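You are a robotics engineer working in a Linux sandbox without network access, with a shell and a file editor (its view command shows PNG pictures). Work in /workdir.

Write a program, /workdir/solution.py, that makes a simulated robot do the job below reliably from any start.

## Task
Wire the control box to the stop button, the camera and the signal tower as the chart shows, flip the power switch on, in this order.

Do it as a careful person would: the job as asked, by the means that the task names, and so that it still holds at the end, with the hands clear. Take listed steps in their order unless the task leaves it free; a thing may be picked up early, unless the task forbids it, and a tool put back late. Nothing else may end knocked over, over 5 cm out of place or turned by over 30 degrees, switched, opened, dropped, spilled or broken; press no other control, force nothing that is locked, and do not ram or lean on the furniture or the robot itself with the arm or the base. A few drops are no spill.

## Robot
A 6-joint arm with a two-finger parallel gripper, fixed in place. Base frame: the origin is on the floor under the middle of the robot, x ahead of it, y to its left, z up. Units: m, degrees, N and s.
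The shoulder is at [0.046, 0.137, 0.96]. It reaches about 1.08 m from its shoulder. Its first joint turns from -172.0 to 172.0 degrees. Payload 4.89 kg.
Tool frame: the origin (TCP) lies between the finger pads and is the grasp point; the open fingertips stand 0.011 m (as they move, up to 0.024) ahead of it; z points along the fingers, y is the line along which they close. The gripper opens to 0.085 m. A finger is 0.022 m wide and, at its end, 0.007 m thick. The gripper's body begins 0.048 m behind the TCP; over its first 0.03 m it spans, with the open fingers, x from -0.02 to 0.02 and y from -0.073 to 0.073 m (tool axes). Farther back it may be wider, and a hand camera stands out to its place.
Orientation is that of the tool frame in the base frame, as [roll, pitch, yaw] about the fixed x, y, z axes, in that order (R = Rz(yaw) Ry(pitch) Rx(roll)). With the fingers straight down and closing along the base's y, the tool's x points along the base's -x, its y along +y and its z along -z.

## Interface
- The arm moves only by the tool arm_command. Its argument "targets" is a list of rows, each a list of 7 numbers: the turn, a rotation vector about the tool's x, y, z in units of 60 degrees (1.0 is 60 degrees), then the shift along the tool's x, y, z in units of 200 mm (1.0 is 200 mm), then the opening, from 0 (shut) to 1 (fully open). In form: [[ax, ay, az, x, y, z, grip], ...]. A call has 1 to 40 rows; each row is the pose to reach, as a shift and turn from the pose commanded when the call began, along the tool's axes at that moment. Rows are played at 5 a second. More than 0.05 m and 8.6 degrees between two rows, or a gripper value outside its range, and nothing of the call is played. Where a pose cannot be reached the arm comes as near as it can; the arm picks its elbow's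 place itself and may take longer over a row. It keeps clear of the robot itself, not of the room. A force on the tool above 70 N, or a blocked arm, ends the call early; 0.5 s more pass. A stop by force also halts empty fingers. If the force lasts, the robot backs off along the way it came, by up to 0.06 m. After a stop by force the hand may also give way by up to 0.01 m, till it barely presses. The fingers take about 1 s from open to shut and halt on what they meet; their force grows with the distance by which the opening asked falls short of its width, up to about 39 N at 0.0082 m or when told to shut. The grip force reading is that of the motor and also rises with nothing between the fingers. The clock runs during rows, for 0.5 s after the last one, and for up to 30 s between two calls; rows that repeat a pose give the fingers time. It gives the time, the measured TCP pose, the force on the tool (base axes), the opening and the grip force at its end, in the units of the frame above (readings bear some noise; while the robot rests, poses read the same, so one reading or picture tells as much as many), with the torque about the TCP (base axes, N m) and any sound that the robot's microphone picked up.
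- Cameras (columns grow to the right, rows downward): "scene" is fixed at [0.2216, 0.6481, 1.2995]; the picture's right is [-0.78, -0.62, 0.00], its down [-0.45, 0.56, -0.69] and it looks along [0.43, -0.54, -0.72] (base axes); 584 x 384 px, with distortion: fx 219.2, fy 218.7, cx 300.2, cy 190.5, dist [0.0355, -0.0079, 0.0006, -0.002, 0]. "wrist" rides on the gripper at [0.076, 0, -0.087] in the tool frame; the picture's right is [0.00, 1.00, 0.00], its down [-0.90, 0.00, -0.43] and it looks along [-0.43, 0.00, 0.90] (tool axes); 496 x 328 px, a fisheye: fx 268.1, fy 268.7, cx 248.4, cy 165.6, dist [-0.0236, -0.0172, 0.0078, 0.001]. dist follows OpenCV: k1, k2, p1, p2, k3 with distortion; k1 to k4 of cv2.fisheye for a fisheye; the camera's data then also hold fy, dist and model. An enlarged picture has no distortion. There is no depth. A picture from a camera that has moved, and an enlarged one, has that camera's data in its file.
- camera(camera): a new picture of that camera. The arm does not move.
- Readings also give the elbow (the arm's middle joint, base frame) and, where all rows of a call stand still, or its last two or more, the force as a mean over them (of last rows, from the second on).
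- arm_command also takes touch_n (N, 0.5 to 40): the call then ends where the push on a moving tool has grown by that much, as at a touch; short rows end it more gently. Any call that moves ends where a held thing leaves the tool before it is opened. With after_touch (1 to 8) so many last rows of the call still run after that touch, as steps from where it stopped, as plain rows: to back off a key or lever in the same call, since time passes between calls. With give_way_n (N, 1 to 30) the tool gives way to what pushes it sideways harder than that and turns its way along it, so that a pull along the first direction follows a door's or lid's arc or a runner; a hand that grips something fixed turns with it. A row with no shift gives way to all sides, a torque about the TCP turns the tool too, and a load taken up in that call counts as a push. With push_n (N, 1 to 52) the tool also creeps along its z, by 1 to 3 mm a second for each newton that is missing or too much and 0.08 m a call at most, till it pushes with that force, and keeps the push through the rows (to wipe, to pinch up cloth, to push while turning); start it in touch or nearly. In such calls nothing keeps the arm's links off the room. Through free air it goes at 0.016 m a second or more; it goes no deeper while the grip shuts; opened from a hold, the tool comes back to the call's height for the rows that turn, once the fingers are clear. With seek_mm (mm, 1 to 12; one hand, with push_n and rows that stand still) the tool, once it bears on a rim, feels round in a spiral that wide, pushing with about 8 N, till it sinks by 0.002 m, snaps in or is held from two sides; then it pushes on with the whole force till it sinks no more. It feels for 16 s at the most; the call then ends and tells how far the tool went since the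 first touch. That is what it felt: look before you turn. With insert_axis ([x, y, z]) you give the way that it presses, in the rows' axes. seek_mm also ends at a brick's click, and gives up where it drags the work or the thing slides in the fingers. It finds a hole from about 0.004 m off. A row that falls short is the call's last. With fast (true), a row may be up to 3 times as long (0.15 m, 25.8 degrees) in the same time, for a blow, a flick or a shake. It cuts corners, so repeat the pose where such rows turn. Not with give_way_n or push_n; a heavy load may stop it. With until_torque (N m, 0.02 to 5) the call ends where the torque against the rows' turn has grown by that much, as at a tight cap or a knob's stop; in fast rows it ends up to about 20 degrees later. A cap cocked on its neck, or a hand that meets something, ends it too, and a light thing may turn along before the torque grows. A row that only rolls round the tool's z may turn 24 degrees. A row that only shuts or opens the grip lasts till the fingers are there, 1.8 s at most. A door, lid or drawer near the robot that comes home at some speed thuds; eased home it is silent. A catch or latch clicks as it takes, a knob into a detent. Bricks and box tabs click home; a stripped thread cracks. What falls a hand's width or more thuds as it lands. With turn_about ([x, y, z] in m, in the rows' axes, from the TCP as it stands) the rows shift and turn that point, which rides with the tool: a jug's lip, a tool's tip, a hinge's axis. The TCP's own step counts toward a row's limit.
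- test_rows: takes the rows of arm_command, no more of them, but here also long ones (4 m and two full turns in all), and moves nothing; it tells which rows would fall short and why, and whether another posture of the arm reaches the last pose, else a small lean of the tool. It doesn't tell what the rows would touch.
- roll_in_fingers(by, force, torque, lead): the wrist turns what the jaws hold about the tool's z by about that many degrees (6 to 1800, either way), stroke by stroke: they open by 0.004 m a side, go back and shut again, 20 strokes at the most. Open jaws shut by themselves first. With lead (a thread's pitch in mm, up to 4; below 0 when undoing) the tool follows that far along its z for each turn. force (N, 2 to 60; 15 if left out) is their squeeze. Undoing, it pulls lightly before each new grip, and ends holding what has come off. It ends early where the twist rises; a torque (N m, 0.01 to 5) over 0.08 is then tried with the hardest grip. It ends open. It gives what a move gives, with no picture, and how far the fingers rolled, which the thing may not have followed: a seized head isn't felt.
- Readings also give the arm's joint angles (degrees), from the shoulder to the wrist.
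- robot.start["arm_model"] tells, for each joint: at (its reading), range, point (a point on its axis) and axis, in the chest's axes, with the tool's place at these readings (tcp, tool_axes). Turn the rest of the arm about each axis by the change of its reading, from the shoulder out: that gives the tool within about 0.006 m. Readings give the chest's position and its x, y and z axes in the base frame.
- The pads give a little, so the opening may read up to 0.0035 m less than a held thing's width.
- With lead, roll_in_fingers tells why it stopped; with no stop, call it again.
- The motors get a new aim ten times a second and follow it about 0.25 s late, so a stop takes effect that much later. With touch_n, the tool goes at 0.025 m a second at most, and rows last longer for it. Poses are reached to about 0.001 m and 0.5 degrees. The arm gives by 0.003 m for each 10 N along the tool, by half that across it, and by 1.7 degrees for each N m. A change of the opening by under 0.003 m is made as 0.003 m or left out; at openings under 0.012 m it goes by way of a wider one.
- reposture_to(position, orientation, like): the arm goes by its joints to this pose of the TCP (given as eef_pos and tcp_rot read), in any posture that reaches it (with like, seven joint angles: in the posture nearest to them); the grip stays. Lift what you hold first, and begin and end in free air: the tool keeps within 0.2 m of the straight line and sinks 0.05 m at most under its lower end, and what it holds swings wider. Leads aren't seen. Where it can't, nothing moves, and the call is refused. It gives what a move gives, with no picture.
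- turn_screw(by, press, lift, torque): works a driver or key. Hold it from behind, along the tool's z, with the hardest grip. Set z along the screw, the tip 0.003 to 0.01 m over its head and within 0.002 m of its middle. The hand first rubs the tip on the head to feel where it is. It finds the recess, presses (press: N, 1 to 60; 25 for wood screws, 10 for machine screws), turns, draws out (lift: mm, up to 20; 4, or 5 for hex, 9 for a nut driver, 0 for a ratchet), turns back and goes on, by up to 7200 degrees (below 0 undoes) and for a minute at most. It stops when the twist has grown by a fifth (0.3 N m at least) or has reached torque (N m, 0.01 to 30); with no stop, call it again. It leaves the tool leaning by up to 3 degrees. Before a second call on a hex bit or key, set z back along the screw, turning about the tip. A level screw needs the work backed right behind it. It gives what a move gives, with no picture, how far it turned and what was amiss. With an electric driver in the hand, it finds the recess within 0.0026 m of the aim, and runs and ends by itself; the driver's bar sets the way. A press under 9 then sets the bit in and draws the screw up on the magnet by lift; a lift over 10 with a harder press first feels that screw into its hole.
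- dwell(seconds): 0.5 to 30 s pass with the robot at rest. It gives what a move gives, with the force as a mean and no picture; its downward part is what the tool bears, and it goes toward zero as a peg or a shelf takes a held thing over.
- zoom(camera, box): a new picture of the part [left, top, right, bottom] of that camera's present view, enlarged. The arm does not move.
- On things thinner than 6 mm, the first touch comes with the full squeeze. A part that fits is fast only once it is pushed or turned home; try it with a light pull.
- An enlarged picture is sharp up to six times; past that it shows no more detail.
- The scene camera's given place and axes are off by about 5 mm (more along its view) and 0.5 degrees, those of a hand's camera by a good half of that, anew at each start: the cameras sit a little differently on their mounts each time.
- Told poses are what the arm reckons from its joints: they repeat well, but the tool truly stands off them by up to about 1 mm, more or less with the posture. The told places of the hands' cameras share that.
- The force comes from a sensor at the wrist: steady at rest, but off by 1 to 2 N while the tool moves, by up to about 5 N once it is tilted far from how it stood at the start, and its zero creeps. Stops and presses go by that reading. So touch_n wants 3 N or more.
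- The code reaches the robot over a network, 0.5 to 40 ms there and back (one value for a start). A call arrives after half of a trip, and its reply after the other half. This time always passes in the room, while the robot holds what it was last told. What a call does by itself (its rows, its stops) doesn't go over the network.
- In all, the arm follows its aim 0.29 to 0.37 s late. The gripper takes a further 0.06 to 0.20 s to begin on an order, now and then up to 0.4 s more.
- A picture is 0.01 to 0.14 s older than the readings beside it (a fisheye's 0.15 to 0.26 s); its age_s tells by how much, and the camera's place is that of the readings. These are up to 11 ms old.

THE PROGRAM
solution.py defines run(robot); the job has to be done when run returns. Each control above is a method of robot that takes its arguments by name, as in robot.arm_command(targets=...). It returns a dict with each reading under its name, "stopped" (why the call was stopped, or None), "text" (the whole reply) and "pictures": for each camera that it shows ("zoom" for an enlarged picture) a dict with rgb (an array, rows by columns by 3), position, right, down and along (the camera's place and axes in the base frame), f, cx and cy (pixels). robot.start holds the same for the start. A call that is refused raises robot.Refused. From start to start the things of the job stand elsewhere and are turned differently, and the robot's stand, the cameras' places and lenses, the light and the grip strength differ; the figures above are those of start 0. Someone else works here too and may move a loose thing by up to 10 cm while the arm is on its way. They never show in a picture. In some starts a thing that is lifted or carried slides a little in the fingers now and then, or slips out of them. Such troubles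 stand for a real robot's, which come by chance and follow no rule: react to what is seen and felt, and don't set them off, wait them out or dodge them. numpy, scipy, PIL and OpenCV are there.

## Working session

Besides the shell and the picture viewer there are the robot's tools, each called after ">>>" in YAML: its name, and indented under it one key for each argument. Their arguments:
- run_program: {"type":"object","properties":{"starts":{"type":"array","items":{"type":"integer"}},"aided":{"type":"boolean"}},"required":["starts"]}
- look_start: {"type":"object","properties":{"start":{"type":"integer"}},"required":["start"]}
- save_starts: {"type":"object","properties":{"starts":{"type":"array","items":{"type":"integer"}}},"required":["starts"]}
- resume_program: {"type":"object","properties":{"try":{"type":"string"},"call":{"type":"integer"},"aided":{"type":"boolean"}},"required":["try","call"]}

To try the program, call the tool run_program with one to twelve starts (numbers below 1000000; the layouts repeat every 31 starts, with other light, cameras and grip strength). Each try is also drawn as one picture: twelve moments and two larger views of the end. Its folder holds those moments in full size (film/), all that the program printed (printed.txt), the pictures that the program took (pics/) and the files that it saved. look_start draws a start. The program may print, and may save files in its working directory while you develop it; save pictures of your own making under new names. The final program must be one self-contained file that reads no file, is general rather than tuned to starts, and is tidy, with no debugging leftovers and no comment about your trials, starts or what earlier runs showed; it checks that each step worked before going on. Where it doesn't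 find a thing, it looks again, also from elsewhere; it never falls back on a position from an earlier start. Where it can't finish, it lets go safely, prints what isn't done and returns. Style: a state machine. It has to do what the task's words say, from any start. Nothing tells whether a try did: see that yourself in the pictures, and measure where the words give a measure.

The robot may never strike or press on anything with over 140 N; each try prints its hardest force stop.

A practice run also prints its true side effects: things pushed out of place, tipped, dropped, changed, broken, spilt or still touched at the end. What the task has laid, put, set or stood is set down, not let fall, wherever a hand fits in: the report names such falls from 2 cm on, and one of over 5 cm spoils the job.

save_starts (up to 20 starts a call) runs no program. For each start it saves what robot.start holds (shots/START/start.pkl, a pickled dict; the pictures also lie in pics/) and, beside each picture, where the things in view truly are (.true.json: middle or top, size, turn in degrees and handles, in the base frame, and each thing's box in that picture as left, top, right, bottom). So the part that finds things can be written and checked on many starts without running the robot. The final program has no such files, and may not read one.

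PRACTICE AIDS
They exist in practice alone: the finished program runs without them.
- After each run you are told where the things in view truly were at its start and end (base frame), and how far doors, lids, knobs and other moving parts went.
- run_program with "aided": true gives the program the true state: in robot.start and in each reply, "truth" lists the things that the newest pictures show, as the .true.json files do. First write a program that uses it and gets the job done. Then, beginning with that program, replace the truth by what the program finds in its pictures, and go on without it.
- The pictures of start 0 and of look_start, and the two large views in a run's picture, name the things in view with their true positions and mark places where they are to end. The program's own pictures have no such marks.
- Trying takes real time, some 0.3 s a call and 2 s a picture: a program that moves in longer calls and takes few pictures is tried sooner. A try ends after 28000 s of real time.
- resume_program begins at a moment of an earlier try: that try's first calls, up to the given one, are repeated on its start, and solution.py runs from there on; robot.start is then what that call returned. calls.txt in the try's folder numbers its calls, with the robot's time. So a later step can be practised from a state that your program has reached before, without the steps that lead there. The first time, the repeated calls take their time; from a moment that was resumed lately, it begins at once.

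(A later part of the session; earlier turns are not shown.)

```bash
cd /workdir; ls; ls dev tmp; wc -l dev/p*.py
```

```text
dev
dev_bak4
dev_bak5
dev_bak6
pics
runs
shots
solution.py
start0
tmp
dev:
build.sh
ex1.py
ex2.py
ex3.py
ex4.py
ex5.py
ex6.py
ex7.py
ex8.py
ex_resume.py
ex_roll.py
faults.py
hook.py
lib0.py
load.py
p1_base.py
p2_arm.py
p3_sockets.py
p4_leads.py
p5_plans.py
p6_job.py
truths.py

tmp:
a.png
b.png
e1.py
e2.py
e3.py
held_data.py
ov_data.py
p4_old.py
plan_after.txt
plan_before.txt
rs.py
s0.png
s1.png
s2.png
sheet.py
sub.py
sum.py
t1.py
t2.py
t_cmp.py
t_conv.py
t_fit.py
t_hang.py
t_held.py
t_light.py
t_lying.py
t_map.py
t_ov.py
t_plan.py
t_plan2.py
t_rig.py
t_slide.py
tidy.py
v_map.py
  241 dev/p1_base.py
  243 dev/p2_arm.py
   98 dev/p3_sockets.py
  277 dev/p4_leads.py
  194 dev/p5_plans.py
  575 dev/p6_job.py
 1628 total
```

```bash
cd /workdir; cat dev/p1_*.py dev/p2_*.py
```

```text
"""Wire the control box to the stop button, the camera and the signal tower, then switch it on.

The job is a state machine (class Job). Most places are given in the rig frame: its origin is on
the table, on the line of the devices' front faces, in front of the power switch; x runs along the
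row of devices from the stop button to the tower, y points into the sockets and z up.
Lengths are in metres and angles in degrees.
"""
from collections import Counter, namedtuple
from dataclasses import dataclass, replace
from functools import lru_cache
from itertools import product

import cv2
import numpy as np
from scipy import ndimage
from scipy.optimize import least_squares
from scipy.spatial.transform import Rotation

X, Y, Z = np.eye(3)

# The chart: each lead with its two sockets, left to right, in the order of the job.
WIRING = {"red": ("OUT", "STOP"), "blue": ("CAM", "NET"), "yellow": ("LAMP", "IN")}

# The devices' build. The sockets are searched for around these places, and then measured.
SOCKET_X = {"OUT": -0.265, "STOP": -0.140, "AUX": -0.090, "CAM": -0.040, "LAMP": 0.010,
            "NET": 0.140, "IN": 0.265}
SOCKET_Z = 0.040
ROCKER = np.array([0.0, 0.037, 0.079])
DEVICES = np.array([
    [[-0.300, 0.000, 0.0], [-0.230, 0.070, 0.072]],      # stop button
    [[-0.286, 0.014, 0.0], [-0.244, 0.056, 0.105]],      # its mushroom
    [[-0.175, 0.000, 0.0], [0.045, 0.075, 0.072]],       # control box
    [[-0.014, 0.028, 0.0], [0.014, 0.046, 0.083]],       # its rocker
    [[0.107, 0.000, 0.0], [0.173, 0.066, 0.072]],        # camera
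    [[0.099, 0.018, 0.095], [0.181, 0.046, 0.123]],      # its head
    [[0.232, 0.000, 0.0], [0.298, 0.066, 0.072]],        # signal tower
    [[0.242, 0.010, 0.0], [0.288, 0.056, 0.187]],        # its lamps
])
TABS = np.array([[[x - 0.010, -0.020, 0.0], [x + 0.010, 0.0, 0.005]]
                 for x in (-0.265, -0.065, 0.140, 0.265)])


class Setback(Exception):
    """A step did not work out; the job goes on from a safe state."""


def unit(v):
    return v / np.linalg.norm(v, axis=-1, keepdims=True)


def wrap(angle):
    return (angle + 180.0) % 360.0 - 180.0


def level(heading):
    """The level unit vector with this heading."""
    return np.array([np.cos(np.radians(heading)), np.sin(np.radians(heading)), 0.0])


def heading_of(v):
    return float(np.degrees(np.arctan2(v[1], v[0])))


def turn(heading=0.0, pitch=0.0, roll=0.0):
    """Axes of a thing whose x points along the heading, raised by pitch and rolled about itself."""
    return Rotation.from_euler("xyz", [roll, -pitch, heading], degrees=True).as_matrix()


def corners(box):
    return np.array(list(product(*np.transpose(box))))


@dataclass(frozen=True)
class Frame:
    """A level frame, given in the base frame."""
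    origin: np.ndarray
    yaw: float

    @property
    def axes(self):
        return turn(self.yaw)

    def to_base(self, points):
        return np.asarray(points) @ self.axes.T + self.origin

    def from_base(self, points):
        return (np.asarray(points) - self.origin) @ self.axes


BASE = Frame(np.zeros(3), 0.0)


# ---------------------------------------------------------------------------------- pictures

class View:
    """A picture with its camera, placed in some frame."""

    def __init__(self, picture, frame=BASE, mount=np.zeros(6)):
        """mount: shift and rotation vector, in the camera's axes, that correct its told pose."""
        self.picture = picture
        self.rgb = np.ascontiguousarray(picture["rgb"])
        told = np.column_stack([picture["right"], picture["down"], picture["along"]])
        self.position = frame.from_base(picture["position"] + told @ mount[:3])
        self.axes = frame.axes.T @ told @ Rotation.from_rotvec(mount[3:]).as_matrix()
        self.focal = np.array([picture["f"], picture.get("fy", picture["f"])])
        self.centre = np.array([picture["cx"], picture["cy"]])
        self.dist = np.asarray(picture.get("dist", np.zeros(5)), float)
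        self.fisheye = picture.get("model") == "fisheye"

    def project(self, points):
        """Pixels of points (any shape that ends in 3); far outside for points behind the camera."""
        x, y, z = np.moveaxis((np.asarray(points) - self.position) @ self.axes, -1, 0)
        if self.fisheye:
            radius = np.maximum(np.hypot(x, y), 1e-9)
            angle = np.minimum(np.arctan2(radius, z), 1.5)
            scale = angle * np.polyval([*self.dist[3::-1], 1.0], angle ** 2) / radius
            u, v = x * scale, y * scale
        else:
            k1, k2, p1, p2, k3 = self.dist
            u, v = x / np.maximum(z, 1e-6), y / np.maximum(z, 1e-6)
            r2 = np.minimum(u * u + v * v, 4.0)
            scale = 1 + k1 * r2 + k2 * r2 ** 2 + k3 * r2 ** 3
            u, v = (u * scale + 2 * p1 * u * v + p2 * (r2 + 2 * u * u),
                    v * scale + 2 * p2 * u * v + p1 * (r2 + 2 * v * v))
        return np.clip(np.stack([u, v], -1) * self.focal + self.centre, -1e4, 1e4)

    def grain(self, point):
        """The size of a pixel at a point."""
        return np.linalg.norm(point - self.position) / self.focal[0]

    def rays(self, pixels):
        flat = ((np.asarray(pixels, float) - self.centre) / self.focal).reshape(1, -1, 2)
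        undistort = cv2.fisheye.undistortPoints if self.fisheye else cv2.undistortPoints
        flat = undistort(flat, np.eye(3), self.dist).reshape(-1, 2)
        return unit(np.column_stack([flat, np.ones(len(flat))]) @ self.axes.T)

    def shows(self, points, margin=2):
        pixels = self.project(points)
        size = np.array(self.rgb.shape[1::-1])
        return np.all((pixels >= margin) & (pixels < size - 1 - margin), axis=-1)

    def sample(self, points, image=None):
        """The picture, or an image of its size, read at a grid (rows, columns, 3) of points."""
        pixels = self.project(points).astype(np.float32)
        image = self.rgb if image is None else image
        return cv2.remap(image.astype(np.float32), pixels[..., 0], pixels[..., 1], cv2.INTER_LINEAR)

    def shadow(self, solids, grow=0):
        """Mask of the pixels covered by convex solids, each given by its corners."""
        mask = np.zeros(self.rgb.shape[:2], np.uint8)
        for solid in solids:
            middles = (solid[:, None] + solid[None]).reshape(-1, 3) / 2
            cv2.fillConvexPoly(mask, cv2.convexHull(np.int32(self.project(middles).round())), 1)
        return cv2.dilate(mask, np.ones((2 * grow + 1,) * 2, np.uint8)) > 0


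def plane(origin, across, up, xs, ys):
    """A grid of points: one column for each of xs, one row for each of ys."""
    return origin + np.asarray(xs)[None, :, None] * across + np.asarray(ys)[:, None, None] * up


# ------------------------------------------------------------------------------ finding the rig

RIG_MARKS = [("red", (-0.265, 0.035, 0.097)), ("yellow", (-0.265, 0.030, 0.042)),
             ("green", (0.000, 0.037, 0.078)), ("green", (0.265, 0.033, 0.117)),
             ("yellow", (0.265, 0.033, 0.142)), ("red", (0.265, 0.033, 0.168))]
RIG_FACES = ([("yellow", (x, *yz)) for x in (-0.288, -0.242) for yz in ((0.0, 0.03), (0.01, 0.07))]
             + [("pale", (x, 0.02, 0.07)) for x in (-0.16, -0.12, -0.08, -0.04, 0.03)]
             + [("dark", (x, 0.01, 0.05)) for x in (0.12, 0.14, 0.16)]
             + [("pale", (x, 0.005, 0.065)) for x in (0.242, 0.288)])


def paint_masks(rgb):
    """Where the picture shows each of the devices' paints."""
    hue, saturation, value = np.moveaxis(cv2.cvtColor(rgb, cv2.COLOR_RGB2HSV).astype(int), -1, 0)
    bright = np.percentile(value, 97)
    vivid = (saturation > 125) & (value > 0.25 * bright)
    return {"red": vivid & ((hue < 8) | (hue > 172)),
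            "yellow": vivid & (hue > 13) & (hue < 35),
            "green": (saturation > 80) & (value > 0.18 * bright) & (hue > 48) & (hue < 84),
            "pale": (saturation < 85) & (value > 0.5 * bright),
            "dark": value < 0.36 * bright}


def blob_centres(mask, most=40):
    _, _, stats, centres = cv2.connectedComponentsWithStats(mask.astype(np.uint8), connectivity=4)
    area, extent = stats[1:, 4], stats[1:, 2:4].max(axis=1)
    compact = np.flatnonzero((area >= 3) & (area > 0.2 * extent ** 2))
    return centres[1:][compact[np.argsort(-area[compact])][:most]]


def frames_through(view, ray_a, mark_a, ray_b, mark_b):
    """The level frames that put two marks on their two rays."""
    if max(ray_a[2], ray_b[2]) > -0.08:
        return
    slope_a, slope_b = ray_a / -ray_a[2], ray_b / -ray_b[2]
    spread, offset = (slope_b - slope_a)[:2], (slope_a * mark_a[2] - slope_b * mark_b[2])[:2]
    gap = (mark_b - mark_a)[:2]
    for height in np.roots([spread @ spread, 2 * spread @ offset, offset @ offset - gap @ gap]):
        if np.isreal(height) and 0.2 < height.real < 1.2:
            yaw = heading_of(spread * height.real + offset) - heading_of(gap)
            place = view.position + slope_a * (height.real - mark_a[2])
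            yield Frame(place - turn(yaw) @ mark_a, yaw)


def find_rig(picture):
    """The rig frame from the coloured parts of the devices, or None if they are not in view."""
    view = View(picture)
    masks = paint_masks(view.rgb)
    blobs = {paint: blob_centres(masks[paint]) for paint in ("red", "yellow", "green")}
    if not all(len(found) for found in blobs.values()):
        return None
    rays = {paint: view.rays(found) for paint, found in blobs.items()}
    near = {paint: ndimage.binary_dilation(mask) for paint, mask in masks.items()}
    probes = RIG_MARKS + RIG_FACES
    places = np.array([place for _, place in probes])

    def agreement(frame):
        points = frame.to_base(places)
        if not 0.4 < frame.origin[2] < 1.1 or np.linalg.norm(frame.origin[:2]) > 1.4:
            return 0.0
        hits = [shown and near[paint][v, u] for (paint, _), shown, (u, v)
                in zip(probes, view.shows(points), view.project(points).round().astype(int))]
        return (np.mean(hits[:len(RIG_MARKS)]) + np.mean(hits[len(RIG_MARKS):])) / 2

    guesses = [frame for a, b in ((0, 3), (0, 2), (1, 3), (1, 5))
               for ray_a, ray_b in product(rays[probes[a][0]], rays[probes[b][0]])
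               for frame in frames_through(view, ray_a, places[a], ray_b, places[b])]
    best = max(guesses, key=agreement, default=None)
    if best is None or agreement(best) < 0.72:
        return None

    def misses(state):
        pixels = view.project(Frame(state[:3], state[3]).to_base(places[:len(RIG_MARKS)]))
        nearest = [blobs[paint][np.argmin(np.linalg.norm(blobs[paint] - pixel, axis=1))]
                   for (paint, _), pixel in zip(RIG_MARKS, pixels)]
        return np.ravel(pixels - nearest)

    state = least_squares(misses, [*best.origin, best.yaw], loss="cauchy", f_scale=1.5,
                          x_scale=[0.01, 0.01, 0.01, 1.0]).x
    return Frame(state[:3], wrap(state[3]))


# ------------------------------------------------------------------------------------ the arm
# The hand's axes: x ahead (away from its camera), y the closing line, z back along the fingers.

TOOL_TO_HAND = np.diag([-1.0, 1.0, -1.0])
FULL_OPENING = 0.085
FINGER_REACH = 0.0244
FINGER_HALF_WIDTH = 0.011
CAMERA_PLACE = np.array([-0.076, 0.0, 0.087])
CAMERA_LINE = unit(np.array([0.43, 0.0, -0.90]))


class OutOfReach(Setback):
    pass


@dataclass(frozen=True)
class Pose:
    """The TCP's place and the hand's attitude: tilt swings the fingers ahead, lean to the left."""
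    position: np.ndarray
    heading: float
    tilt: float = 0.0
    lean: float = 0.0

    @property
    def axes(self):
        return turn(self.heading, 0.0, self.lean) @ turn(0.0, self.tilt)

    @classmethod
    def from_axes(cls, position, axes):
        heading, lean, dip = Rotation.from_matrix(axes).as_euler("ZXY", degrees=True)
        return cls(position, heading, -dip, lean)

    @classmethod
    def putting(cls, hand_point, at, heading, tilt=0.0, lean=0.0):
        """The pose that brings a point given in the hand's axes to a place."""
        pose = cls(np.asarray(at, float), heading, tilt, lean)
        return pose.shifted(-pose.axes @ hand_point)

    @classmethod
    def looking(cls, at, distance, heading, tilt):
        return cls.putting(CAMERA_PLACE + distance * CAMERA_LINE, at, heading, tilt)

    @property
    def lowest(self):
        """The height of the lowest edge of the shut fingertips."""
        edges = [(side * FINGER_HALF_WIDTH, 0.0, -FINGER_REACH) for side in (-1, 1)]
        return self.place(edges)[:, 2].min()

    def shifted(self, by):
        return replace(self, position=self.position + by)

    def raised_to(self, height):
        return self.shifted(Z * max(0.0, height - self.position[2]))

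    def place(self, hand_points):
        return np.asarray(hand_points) @ self.axes.T + self.position

    def towards(self, other, share):
        """The pose part of the way to another; headings are taken as they are, unwrapped."""
        pairs = zip(vars(self).values(), vars(other).values())
        return Pose(*(a + (b - a) * share for a, b in pairs))


HAND = Pose(np.zeros(3), 0.0)


def finger_outline(opening, side):
    """Convex solids, in the hand's axes, that hold one finger and its links."""
    inner = opening / 2
    tip = -FINGER_REACH + 0.013 * (opening / FULL_OPENING) ** 2.5
    stations = [(0.011, inner, inner + 0.008, tip),
                (0.012, inner, inner + 0.016, tip + 0.020),
                (0.016, inner, inner + 0.020, tip + 0.036),
                (0.020, 0.0, inner + 0.033, tip + 0.050),
                (0.020, 0.0, 0.062 + 0.13 * opening, 0.070),
                (0.020, 0.0, 0.055, 0.095)]
    rings = [np.array([(x, side * y, z) for x in (-half, half) for y in (near, far)])
             for half, near, far, z in stations]
    return [np.vstack(pair) for pair in zip(rings, rings[1:])]


@lru_cache(maxsize=64)
def hand_balls(opening):
    """Centres (hand's axes) and radii of balls that trace the hand and its camera."""
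    slices = [cut for side in (-1, 1) for solid in finger_outline(opening, side)
              for cut in np.linspace(solid[:4], solid[4:], 2 + int(np.ptp(solid[:, 2]) / 0.005))]
    backs = [np.linspace(cut[1], cut[3], 5)[1:-1] for cut in slices]
    balls = [(*point, 0.0) for point in np.vstack(slices + backs)]
    balls += [(0.0, 0.0, z, 0.040) for z in (0.112, 0.14, 0.17, 0.20)] + [(0.0, 0.0, 0.24, 0.055)]
    balls += [(-0.080, y, 0.096, 0.025) for y in (-0.01, 0.01)] + [(-0.055, 0.0, 0.125, 0.02)]
    balls = np.array(balls)
    return balls[:, :3], balls[:, 3]


def clearance(pose, opening, boxes):
    """The least gap between the hand and boxes that lie square to the frame."""
    centres, radii = hand_balls(opening)
    points = pose.place(centres)[:, None]
    outside = np.maximum(boxes[:, 0] - points, points - boxes[:, 1])
    gaps = np.linalg.norm(np.maximum(outside, 0), axis=2) + np.minimum(outside.max(axis=2), 0)
    return float((gaps - radii[:, None]).min())


class Arm:
    """Moves the hand through poses given in self.frame, and keeps track of what was commanded."""

    def __init__(self, robot):
        self.robot = robot
        self.frame = BASE
        self.reply = robot.start
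        self.sounds = []
        self.opening = min(robot.start["gripper_width"], FULL_OPENING)
        self.commanded = self.reading()
        model = robot.start["arm_model"]
        points, axes = np.array(model["point"]), np.array(model["axis"])
        self.shoulder = np.array([*points[0, :2], points[1, 2]]) + robot.start["chest position"]
        self.arm_length = sum(np.linalg.norm(np.cross(points[a] - points[b], axes[1]))
                              for a, b in ((3, 1), (4, 3)))
        self.wrist_link = abs((points[6] - points[5]) @ axes[5])
        self.wrist_offset = (points[6] - points[0]) @ axes[1]
        self.wrist_to_tcp = abs((model["tcp"] - points[5]) @ axes[6])

    def reading(self):
        axes = Rotation.from_euler("xyz", self.reply["tcp_rot"], degrees=True).as_matrix()
        return np.array(self.reply["eef_pos"]), axes @ TOOL_TO_HAND

    def in_frame(self, position, axes):
        return Pose.from_axes(self.frame.from_base(position), self.frame.axes.T @ axes)

    @property
    def pose(self):
        return self.in_frame(*self.commanded)

    @property
    def measured(self):
        return self.in_frame(*self.reading())

    @property
    def force(self):
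        return np.array(self.reply.get("mean force", self.reply["wrist_force"])) @ self.frame.axes

    @property
    def width(self):
        return self.reply["gripper_width"]

    def heard(self, sound):
        return any(sound in heard for heard in self.sounds)

    def posture(self, pose):
        """The first joint's angle, the last one's, and how much farther the arm could stretch."""
        ahead, _, up = (self.frame.axes @ pose.axes).T
        wrist = self.frame.to_base(pose.position) + up * self.wrist_to_tcp - self.shoulder
        radius = max(np.hypot(*wrist[:2]), 0.2)
        swing = heading_of(wrist) - np.degrees(np.arcsin(self.wrist_offset / radius))
        sideways = level(swing + 90.0)
        outward = unit(np.cross(sideways, up))
        stretch = np.linalg.norm(wrist - self.wrist_link * outward - self.wrist_offset * sideways)
        roll = np.degrees(np.arctan2(np.cross(ahead, outward) @ up, ahead @ outward))
        return swing, roll, self.arm_length - stretch if stretch > 0.17 else 0.0

    def reaches(self, pose, spare=0.010):
        _, roll, left = self.posture(pose)
        return abs(roll) < 171.0 and left > spare

    def way(self, waypoints, step):
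        """The poses of the rows through the waypoints; the hand turns as its last joint allows."""
        poses = [self.pose]
        for goal in waypoints:
            here = poses[-1]
            (swing_a, roll_a, _), (swing_b, roll_b, _) = self.posture(here), self.posture(goal)
            rough = here.heading + wrap(swing_b - swing_a) - (roll_b - roll_a)
            goal = replace(goal, heading=rough + wrap(goal.heading - rough))
            angle = (np.hypot(goal.heading - here.heading, goal.tilt - here.tilt)
                     + abs(goal.lean - here.lean))
            length = np.linalg.norm(goal.position - here.position)
            count = int(max(1, np.ceil(length / step), np.ceil(angle / min(7.5, 500 * step))))
            poses += [here.towards(goal, (k + 1) / count) for k in range(count)]
        return poses[1:]

    def move(self, *waypoints, opening=None, step=0.04, rest=0, touch=None):
        """Goes through the waypoints, then rests for some rows. Tells whether a touch ended it."""
        if opening is not None:
            self.opening = float(np.clip(opening, 0.0, FULL_OPENING))
        poses = self.way(waypoints or [self.pose], step)
        poses += poses[-1:] * rest
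        while poses:
            first = self.pose
            turned = np.cumsum(np.abs(wrap(np.diff([pose.heading for pose in [first] + poses]))))
            count = min(40, np.searchsorted(turned, 140.0))
            if self.play(poses[:count], touch):
                return True
            poses = poses[count:]
        return False

    def play(self, poses, touch):
        """One call of arm_command."""
        start, start_axes = self.commanded
        tool = start_axes @ TOOL_TO_HAND
        goals = [(self.frame.to_base(pose.position), self.frame.axes @ pose.axes) for pose in poses]
        rows = [[*Rotation.from_matrix(tool.T @ axes @ TOOL_TO_HAND).as_rotvec(degrees=True) / 60.0,
                 *tool.T @ (position - start) / 0.2, self.opening / FULL_OPENING]
                for position, axes in goals]
        options = {"touch_n": touch} if touch else {}
        self.reply = self.robot.arm_command(targets=np.array(rows).tolist(), **options)
        self.sounds.append(str(self.reply.get("heard", "")))
        stop = self.reply["stopped"] or ""
        if "as much as was asked" in stop:
            self.commanded = self.nearest_on([self.commanded] + goals)
            return True
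        if stop or "out of reach" in self.reply["text"]:
            self.commanded = self.reading()
            raise Setback(stop) if stop else OutOfReach("a pose was out of reach")
        self.commanded = goals[-1]
        return False

    def nearest_on(self, goals):
        """The pose on the line through the goals that is nearest to the measured one."""
        position, axes = self.reading()
        best = (np.inf, position, axes)
        for (a, a_axes), (b, b_axes) in zip(goals, goals[1:]):
            share = np.clip((position - a) @ (b - a) / max((b - a) @ (b - a), 1e-12), 0.0, 1.0)
            between = a_axes @ Rotation.from_rotvec(
                Rotation.from_matrix(a_axes.T @ b_axes).as_rotvec() * share).as_matrix()
            miss = (np.linalg.norm(a + (b - a) * share - position)
                    + 0.05 * np.linalg.norm(between - axes))
            if miss < best[0]:
                best = (miss, a + (b - a) * share, between)
        return best[1:]

    def go(self, *waypoints, **options):
        """A move through free air that ends at rest, and is checked against the readings."""
        if self.move(*waypoints, rest=2, **options):
            raise Setback("something holds the hand back")
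        (aim, aim_axes), (position, axes) = self.commanded, self.reading()
        if np.linalg.norm(aim - position) > 0.0025 or np.linalg.norm(aim_axes - axes) > 0.025:
            goal = self.pose
            self.commanded = position, axes
            self.move(goal, rest=2, step=0.01)

    def set_opening(self, opening):
        self.move(opening=opening, rest=3)
```

```bash
cd /workdir; cat dev/p3_*.py dev/p4_*.py
```

```text
# ---------------------------------------------------------------------------------- sockets

FACE_GRAIN = 0.00025
MOUNT_SPREAD = np.array([0.003, 0.003, 0.005, 0.005, 0.005, 0.005])
Sighting = namedtuple("Sighting", "socket picture pixel")


def socket_pattern(socket, blur):
    """How a socket looks on its face: a dark hole, or on the black camera a bright rim."""
    x, z = np.meshgrid(*(np.arange(-n, n + 1) * FACE_GRAIN for n in (40, 30)))
    if socket in WIRING["blue"]:
        outside = np.maximum(abs(x) - 0.0062, abs(z) - 0.0043)
    else:
        outside = np.hypot(x, z) - 0.0032
    pattern = (outside > 0) & (outside < 0.0009) if socket == "NET" else outside > 0
    return cv2.GaussianBlur(pattern.astype(np.float32), (0, 0), blur / FACE_GRAIN)


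def peak_of(scores):
    """The row, column (both finer than a cell) and height of the peak, or None at the border."""
    row, column = np.unravel_index(np.argmax(scores), scores.shape)
    if not (0 < row < scores.shape[0] - 1 and 0 < column < scores.shape[1] - 1):
        return None
    fine = [(c - a) / (2 * (2 * b - a - c) + 1e-12) for a, b, c
            in (scores[row - 1:row + 2, column], scores[row, column - 1:column + 2])]
    return row + fine[0], column + fine[1], scores[row, column]


def sight_socket(view, socket, near, span):
    """Where on the face the view shows this socket, within span of a guess; else None."""
    ray = near - view.position
    if not view.shows(near, 12) or unit(ray)[1] < 0.45 or np.linalg.norm(ray) > 0.36:
        return None
    cells = int(span / FACE_GRAIN)
    grid = plane(near, X, Z, *(np.arange(-n - cells, n + cells + 1) * FACE_GRAIN for n in (40, 30)))
    blur = max(0.0003, 0.7 * np.linalg.norm(ray) / view.focal[0])
    face = cv2.GaussianBlur(view.sample(grid)[..., 1], (0, 0), 1.0)
    peak = peak_of(cv2.matchTemplate(face, socket_pattern(socket, blur), cv2.TM_CCOEFF_NORMED))
    if peak is None or peak[2] < (0.55 if socket == "NET" else 0.8):
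        return None
    return near + ((peak[1] - cells) * X + (peak[0] - cells) * Z) * FACE_GRAIN


class Survey:
    """Fits the rig frame, the sockets and the hand camera's mount to pictures of the sockets."""

    def __init__(self, rough):
        self.rough = self.frame = rough
        self.mount = np.zeros(6)
        self.sockets = {name: np.array([x, 0.0, SOCKET_Z]) for name, x in SOCKET_X.items()}
        self.built = np.array(list(self.sockets.values()))
        self.pictures, self.sightings = [], []
        self.table_height = None

    def view(self, picture):
        return View(picture, self.frame, self.mount)

    def sight(self, span):
        self.sightings = []
        for picture, (name, near) in product(self.pictures, self.sockets.items()):
            view = self.view(picture)
            place = sight_socket(view, name, near, span)
            if place is not None:
                self.sightings.append(Sighting(name, picture, view.project(place)))

    def add(self, picture):
        self.pictures.append(picture)
        for span in (0.016, 0.004):
            self.sight(span)
            self.fit()

    def fit(self):
        names = list(self.sockets)

        def misses(state):
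            frame, mount = Frame(state[:3], state[3]), state[4:10]
            sockets = state[10:].reshape(-1, 3)
            views = {id(picture): View(picture, frame, mount) for picture in self.pictures}
            seen = [(views[id(s.picture)].project(sockets[names.index(s.socket)]) - s.pixel) / 0.4
                    for s in self.sightings]
            felt = 0.0 if self.table_height is None else (state[2] - self.table_height) / 0.0004
            return np.hstack([*seen, felt, (state[:3] - self.rough.origin) / 0.03,
                              (state[3] - self.rough.yaw) / 3.0, mount / MOUNT_SPREAD,
                              np.ravel((sockets - self.built) / [0.003, 0.0005, 0.0005])])

        start = np.hstack([self.frame.origin, self.frame.yaw, self.mount, *self.sockets.values()])
        scale = np.full(len(start), 0.001)
        scale[3] = 0.1
        state = least_squares(misses, start, x_scale=scale, loss="soft_l1", f_scale=2.0,
                              max_nfev=25).x
        self.frame, self.mount = Frame(state[:3], state[3]), state[4:10]
        self.sockets = dict(zip(names, state[10:].reshape(-1, 3)))

    def seldom_seen(self):
        counted = [sighting.socket for sighting in self.sightings]
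        return [name for name in self.sockets if counted.count(name) < 2]


# ------------------------------------------------------------------------------------ plugs
# A plug's axes: x towards its tip, z up; the origin is where the fingers take it.

TAIL, BODY_REAR, BODY_FRONT = -0.0215, -0.0115, 0.0185
CORD_RADIUS = 0.002


def ring(x, radius, count=16):
    angles = (np.arange(count) + 0.5) * 2 * np.pi / count
    return np.column_stack([np.full(count, x), radius * np.cos(angles), radius * np.sin(angles)])


@dataclass(frozen=True)
class PlugKind:
    width: float
    height: float
    pin: float
    round_pin: bool
    painted: np.ndarray

    @property
    def solids(self):
        """The coloured parts: body and boot."""
        return [self.painted, np.vstack([ring(BODY_REAR, 0.0042), ring(TAIL - 0.0004, 0.0030)])]


BARREL_PLUG = PlugKind(0.0148, 0.0148, 0.009, True, np.vstack(
    [ring(BODY_REAR, 0.0072), ring(BODY_REAR + 0.0006, 0.0077), ring(0.0065, 0.0077)]))
FLAT_PLUG = PlugKind(0.016, 0.013, 0.013, False, np.vstack(
    [corners(np.array([[BODY_REAR, -0.008, -0.0065], [BODY_FRONT, 0.008, 0.0065]])
             + np.outer([1, -1], 1 - axis) * 0.0008) for axis in np.eye(3)]))

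LeadKind = namedtuple("LeadKind", "plug cord_length hue saturation")
LEADS = {"red": LeadKind(BARREL_PLUG, 0.310, 2.0, 0.85),
         "blue": LeadKind(FLAT_PLUG, 0.362, 218.0, 0.62),
         "yellow": LeadKind(BARREL_PLUG, 0.420, 44.0, 0.85)}


@dataclass(frozen=True)
class Plug:
    colour: str
    position: np.ndarray
    axes: np.ndarray

    @classmethod
    def lying(cls, colour, place, heading):
        return cls(colour, np.array([*place[:2], LEADS[colour].plug.height / 2]), turn(heading))

    @classmethod
    def seated(cls, colour, socket):
        return cls(colour, socket - BODY_FRONT * Y, turn(90.0))

    @property
    def kind(self):
        return LEADS[self.colour].plug

    @property
    def heading(self):
        return heading_of(self.axes[:, 0])

    @property
    def pitch(self):
        return float(np.degrees(np.arcsin(self.axes[2, 0])))

    @property
    def tip(self):
        return self.place(X * (BODY_FRONT + self.kind.pin))

    @property
    def box(self):
        """The box, square to the frame, that holds the plug."""
        half = self.kind.width / 2
        points = self.place(corners([[TAIL, -half, -half], [BODY_FRONT, half, half]]))
        return np.array([points.min(axis=0), points.max(axis=0)])

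    @property
    def footprint(self):
        """Points all over the plug, its metal parts too."""
        half = self.kind.width / 2
        body = plane(0.0, X, Y, np.linspace(BODY_REAR, BODY_FRONT, 7), (-half, 0.0, half))
        return np.vstack([self.place(body.reshape(-1, 3)), self.tip])

    def place(self, points):
        return np.asarray(points) @ self.axes.T + self.position

    def nudged(self, change, pivot):
        """The plug shifted and turned (its own axes) about a point on its axis."""
        turned = Rotation.from_rotvec(change[3:], degrees=True).as_matrix()
        shift = change[:3] + pivot * (X - turned @ X)
        return Plug(self.colour, self.place(shift), self.axes @ turned)

    def carried(self, before, after):
        """Where the plug is once the hand that holds it has gone from one pose to another."""
        turned = after.axes @ before.axes.T
        return Plug(self.colour, after.position + turned @ (self.position - before.position),
                    turned @ self.axes)


def lead_tints(rgb, neutral, evenly_lit=False):
    """How fully each pixel shows each lead's colour; neutral is the colour of the table top.

    evenly_lit: weighs the colour against the table's brightness, so that gloss does not pale it.
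    """
    gains = np.float32(neutral.mean() / neutral)
    balanced = cv2.GaussianBlur(rgb.astype(np.float32), (0, 0), 0.6) * gains
    hue = cv2.cvtColor(balanced, cv2.COLOR_RGB2HSV)[..., 0]
    value = neutral.mean() if evenly_lit else balanced.max(axis=2)
    saturation = np.ptp(balanced, axis=2) / (value + 10.0)
    return {colour: (saturation / lead.saturation) ** 1.5 * (abs(wrap(hue - lead.hue)) < 21.0)
            for colour, lead in LEADS.items()}


def beyond_outline(pixels, solid_pixels):
    """How far pixels lie outside the convex hull of others; below zero inside it."""
    hull = cv2.convexHull(np.float32(solid_pixels), returnPoints=False).ravel()
    edges = solid_pixels[np.roll(hull, -1)] - solid_pixels[hull]
    normals = unit(edges[:, ::-1] * [1, -1] + 1e-12)
    return (pixels @ normals.T - np.sum(solid_pixels[hull] * normals, axis=1)).max(axis=1)


PlugFit = namedtuple("PlugFit", "plug overlap")
# How far a plug may be from where it is expected: shifts along and turns about its own axes, and
# the point on its axis that it turns about.
Leeway = namedtuple("Leeway", "spread pivot")
LYING = Leeway([0.010, 0.010, 0.001, 3.0, 4.0, 15.0], 0.0)
HELD = Leeway([0.0015, 0.002, 0.0015, 0.1, 7.0, 0.1], 0.0)
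SEATED = Leeway([0.004, 0.001, 0.0003, 1.0, 1.0, 1.0], 0.0)
HANGING = Leeway([0.003, 0.0007, 0.0007, 1.0, 15.0, 12.0], BODY_FRONT + 0.008)


def plug_mask(view, tint, guess):
    """The pixels of a plug's colour, glossy ones too, without cords and other thin things."""
    tint, value = cv2.GaussianBlur(tint, (0, 0), 1.0), cv2.blur(view.rgb, (3, 3)).max(axis=2)
    around = guess.place(corners([[-0.022, -0.016, 0.0], [0.022, 0.016, 0.0]]))
    own = (tint > 0.5) & view.shadow([around])
    if not own.any():
        return own
    full = np.percentile(tint[own], 80)
    bright = value > 0.9 * np.median(value[own & (tint >= full)])
    mask = ndimage.binary_fill_holes(tint > np.where(bright, 0.22, 0.6) * full)
    radius = (CORD_RADIUS + 0.00055) / view.grain(guess.place(TAIL * X))
    return ndimage.distance_transform_edt(ndimage.distance_transform_edt(mask) <= radius) <= radius


def fit_plug(view, tints, guess, leeway, pads=()):
    """Fits a plug's outline to its colour in a picture, within about the leeway of a guess.

    pads: the solids that hold the plug; they mirror its colour, so the outline there is left out.
    """
    grain, solids = view.grain(guess.position), guess.kind.solids
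    mask = plug_mask(view, tints[guess.colour], guess)
    unsure = view.shadow(pads, grow=int(0.002 / grain))
    foreign = [tint > 0.6 for colour, tint in tints.items() if colour != guess.colour]
    foreign = ndimage.binary_opening(np.any(foreign, axis=0), iterations=2)
    edge = (ndimage.binary_erosion(mask, border_value=1) ^ mask) & ~unsure
    beside_foreign = edge & ndimage.binary_dilation(foreign, iterations=4)
    if not pads and beside_foreign.sum() < 0.25 * edge.sum():
        edge &= ~beside_foreign
    pixels = np.argwhere(edge)[::2, ::-1].astype(float)

    def gaps(change, among):
        plug = guess.nudged(change * leeway.spread, leeway.pivot)
        beyond = [beyond_outline(among, view.project(plug.place(solid))) for solid in solids]
        return grain * (0.5 + np.min(beyond, axis=0))

    def misses(change, among, tolerance):
        weight = np.sqrt(40.0 / len(among))
        return np.hstack([weight * np.arctan(gaps(change, among) / tolerance), change])

    change = np.zeros(6)
    for reach, tolerance in ((0.012, 0.005), (0.012, 0.002), (0.004, 0.001), (0.002, 0.0005)):
        near = pixels[gaps(change, pixels) < reach]
        if len(near) < 20:
            return PlugFit(guess, 0.0)
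        change = least_squares(misses, change, args=(near, tolerance), max_nfev=20).x
    plug = guess.nudged(change * leeway.spread, leeway.pivot)
    outline = view.shadow([plug.place(solid) for solid in solids])
    judged = ndimage.binary_dilation(outline, iterations=int(0.003 / grain)) & ~foreign & ~unsure
    fit_plug.mask = mask  # dev
    both, either = (mask & outline)[judged].sum(), (mask | outline)[judged].sum()
    return PlugFit(plug, both / max(1, either))


# ---------------------------------------------------------------------------- the table top

TABLE = np.array([[-0.372, -0.294], [0.462, 0.080]])
MAP_GRAIN = 0.002
CORD_STEP = 0.005
MAP_POINTS = plane(Z * 0.005, X, Y, *(np.arange(low, high, MAP_GRAIN) for low, high in TABLE.T))


def plug_scores(paint, kind, heading):
    """High where a map shows a plug's body with this heading: a cord behind it and none ahead."""
    cells = np.arange(-24, 25) * MAP_GRAIN
    along, across, _ = np.moveaxis(plane(0.0, X, Y, cells, cells) @ turn(heading), -1, 0)
    front = kind.painted[:, 0].max()
    body = (along > BODY_REAR) & (along < front)

    def weighed(*parts):
        weights = np.float32(sum(weight * part / part.sum() for weight, part in parts))
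        return cv2.filter2D(np.float32(paint), -1, weights, borderType=cv2.BORDER_CONSTANT)

    sides = [weighed((1.0, body & (abs(across - side) < 0.0022))) for side in (-0.0045, 0.0045)]
    return np.minimum(*sides) + weighed(
        (0.4, (along > TAIL - 0.014) & (along < BODY_REAR - 0.003) & (abs(across) < 0.0022)),
        (-0.4, body & (abs(abs(across) - 0.013) < 0.003)),
        (-0.4, (along > front + 0.003) & (along < front + 0.024) & (abs(across) < 0.006)))


class TableMap:
    """What an overview shows of the leads: their loose plugs, and where their cords run."""

    def __init__(self, view, neutral, seated):
        """seated: for each socket, the plug that was put into it."""
        self.view = view
        self.tints = tints = lead_tints(view.rgb, neutral, evenly_lit=True)
        self.seated = {socket: plug for socket, plug in seated.items() if self.shows(plug)}
        hidden = view.shadow([corners(box) for box in (*DEVICES, TABS[0])], grow=3)
        hidden |= view.shadow([corners(plug.box) for plug in self.seated.values()], grow=3)
        seen = view.shows(MAP_POINTS) & (view.sample(MAP_POINTS, hidden) < 0.5)
        self.paint = {colour: np.clip((view.sample(MAP_POINTS, tint) - 0.13) / 0.5, 0.0, 1.0) * seen
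                      for colour, tint in tints.items()}
        self.plugs = {colour: self.find_plugs(colour) for colour in LEADS}

    def shows(self, plug):
        body = self.view.shadow([plug.place(plug.kind.painted)])
        return self.tints[plug.colour][body].mean() > 0.25

    def open_sockets(self, colour):
        return [socket for socket in WIRING[colour] if socket not in self.seated]

    def tint_at(self, colour, points):
        return self.view.sample(points[None], self.tints[colour])[0]

    def shade(self, colour, points):
        cells = (np.asarray(points)[..., :2] - TABLE[0]) / MAP_GRAIN
        return ndimage.map_coordinates(self.paint[colour], [cells[..., 1], cells[..., 0]], order=1)

    def find_plugs(self, colour):
        """The lead's loose plugs, from left to right."""
        plugs, wanted = [], len(self.open_sockets(colour))
        if not wanted:
            return plugs
        headings = np.arange(0.0, 360.0, 10.0)
        scores = np.array([plug_scores(self.paint[colour], LEADS[colour].plug, heading)
                           for heading in headings])
        while len(plugs) < wanted and scores.max() > 0.7:
            index, *cell = np.unravel_index(np.argmax(scores), scores.shape)
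            place = MAP_POINTS[tuple(cell)]
            ways = [Plug.lying(colour, place, headings[index] + flip) for flip in (0.0, 180.0)]
            lengths = [min(len(self.cord_from(way)), 12) for way in ways]
            log('   plug?', colour, np.round(place[:2], 3), headings[index], round(float(scores.max()), 2), lengths)  # dev
            if min(lengths) < 12:
                plugs.append(ways[np.argmax(lengths)])
            scores[:, np.linalg.norm(MAP_POINTS - place, axis=2) < 0.035] = 0.0
        return sorted(plugs, key=lambda plug: plug.position[0])

    def cord_from(self, plug):
        """Points along the cord, from the plug's tail on, as far as it can be followed."""
        points, heading, lost = [plug.place(TAIL * X)], plug.heading + 180.0, 0
        bends = np.arange(-36.0, 37.0, 3.0)
        while len(points) * CORD_STEP < LEADS[plug.colour].cord_length and lost * CORD_STEP < 0.04:
            ways = np.array([level(heading + bend) for bend in bends])
            ahead = ways[:, None] * np.linspace(0.003, 0.014 + lost * CORD_STEP, 8)[:, None]
            shades = self.shade(plug.colour, points[-1] + ahead).mean(axis=1)
            heading += bends[np.argmax(shades - 0.1 * (bends / 36.0) ** 2)]
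            points.append(points[-1] + CORD_STEP * level(heading))
            lost = 0 if self.shade(plug.colour, points[-1:])[0] > 0.2 else lost + 1
        return np.array(points[:len(points) - lost]) * [1, 1, 0] + CORD_RADIUS * Z

    def covered_by(self, colour):
        """The places on the table that a lead covers, also where it runs under another."""
        return np.vstack([MAP_POINTS[self.paint[colour] > 0.5],
                          *(plug.footprint for plug in self.plugs[colour]),
                          *(self.cord_from(plug) for plug in self.plugs[colour])])
```

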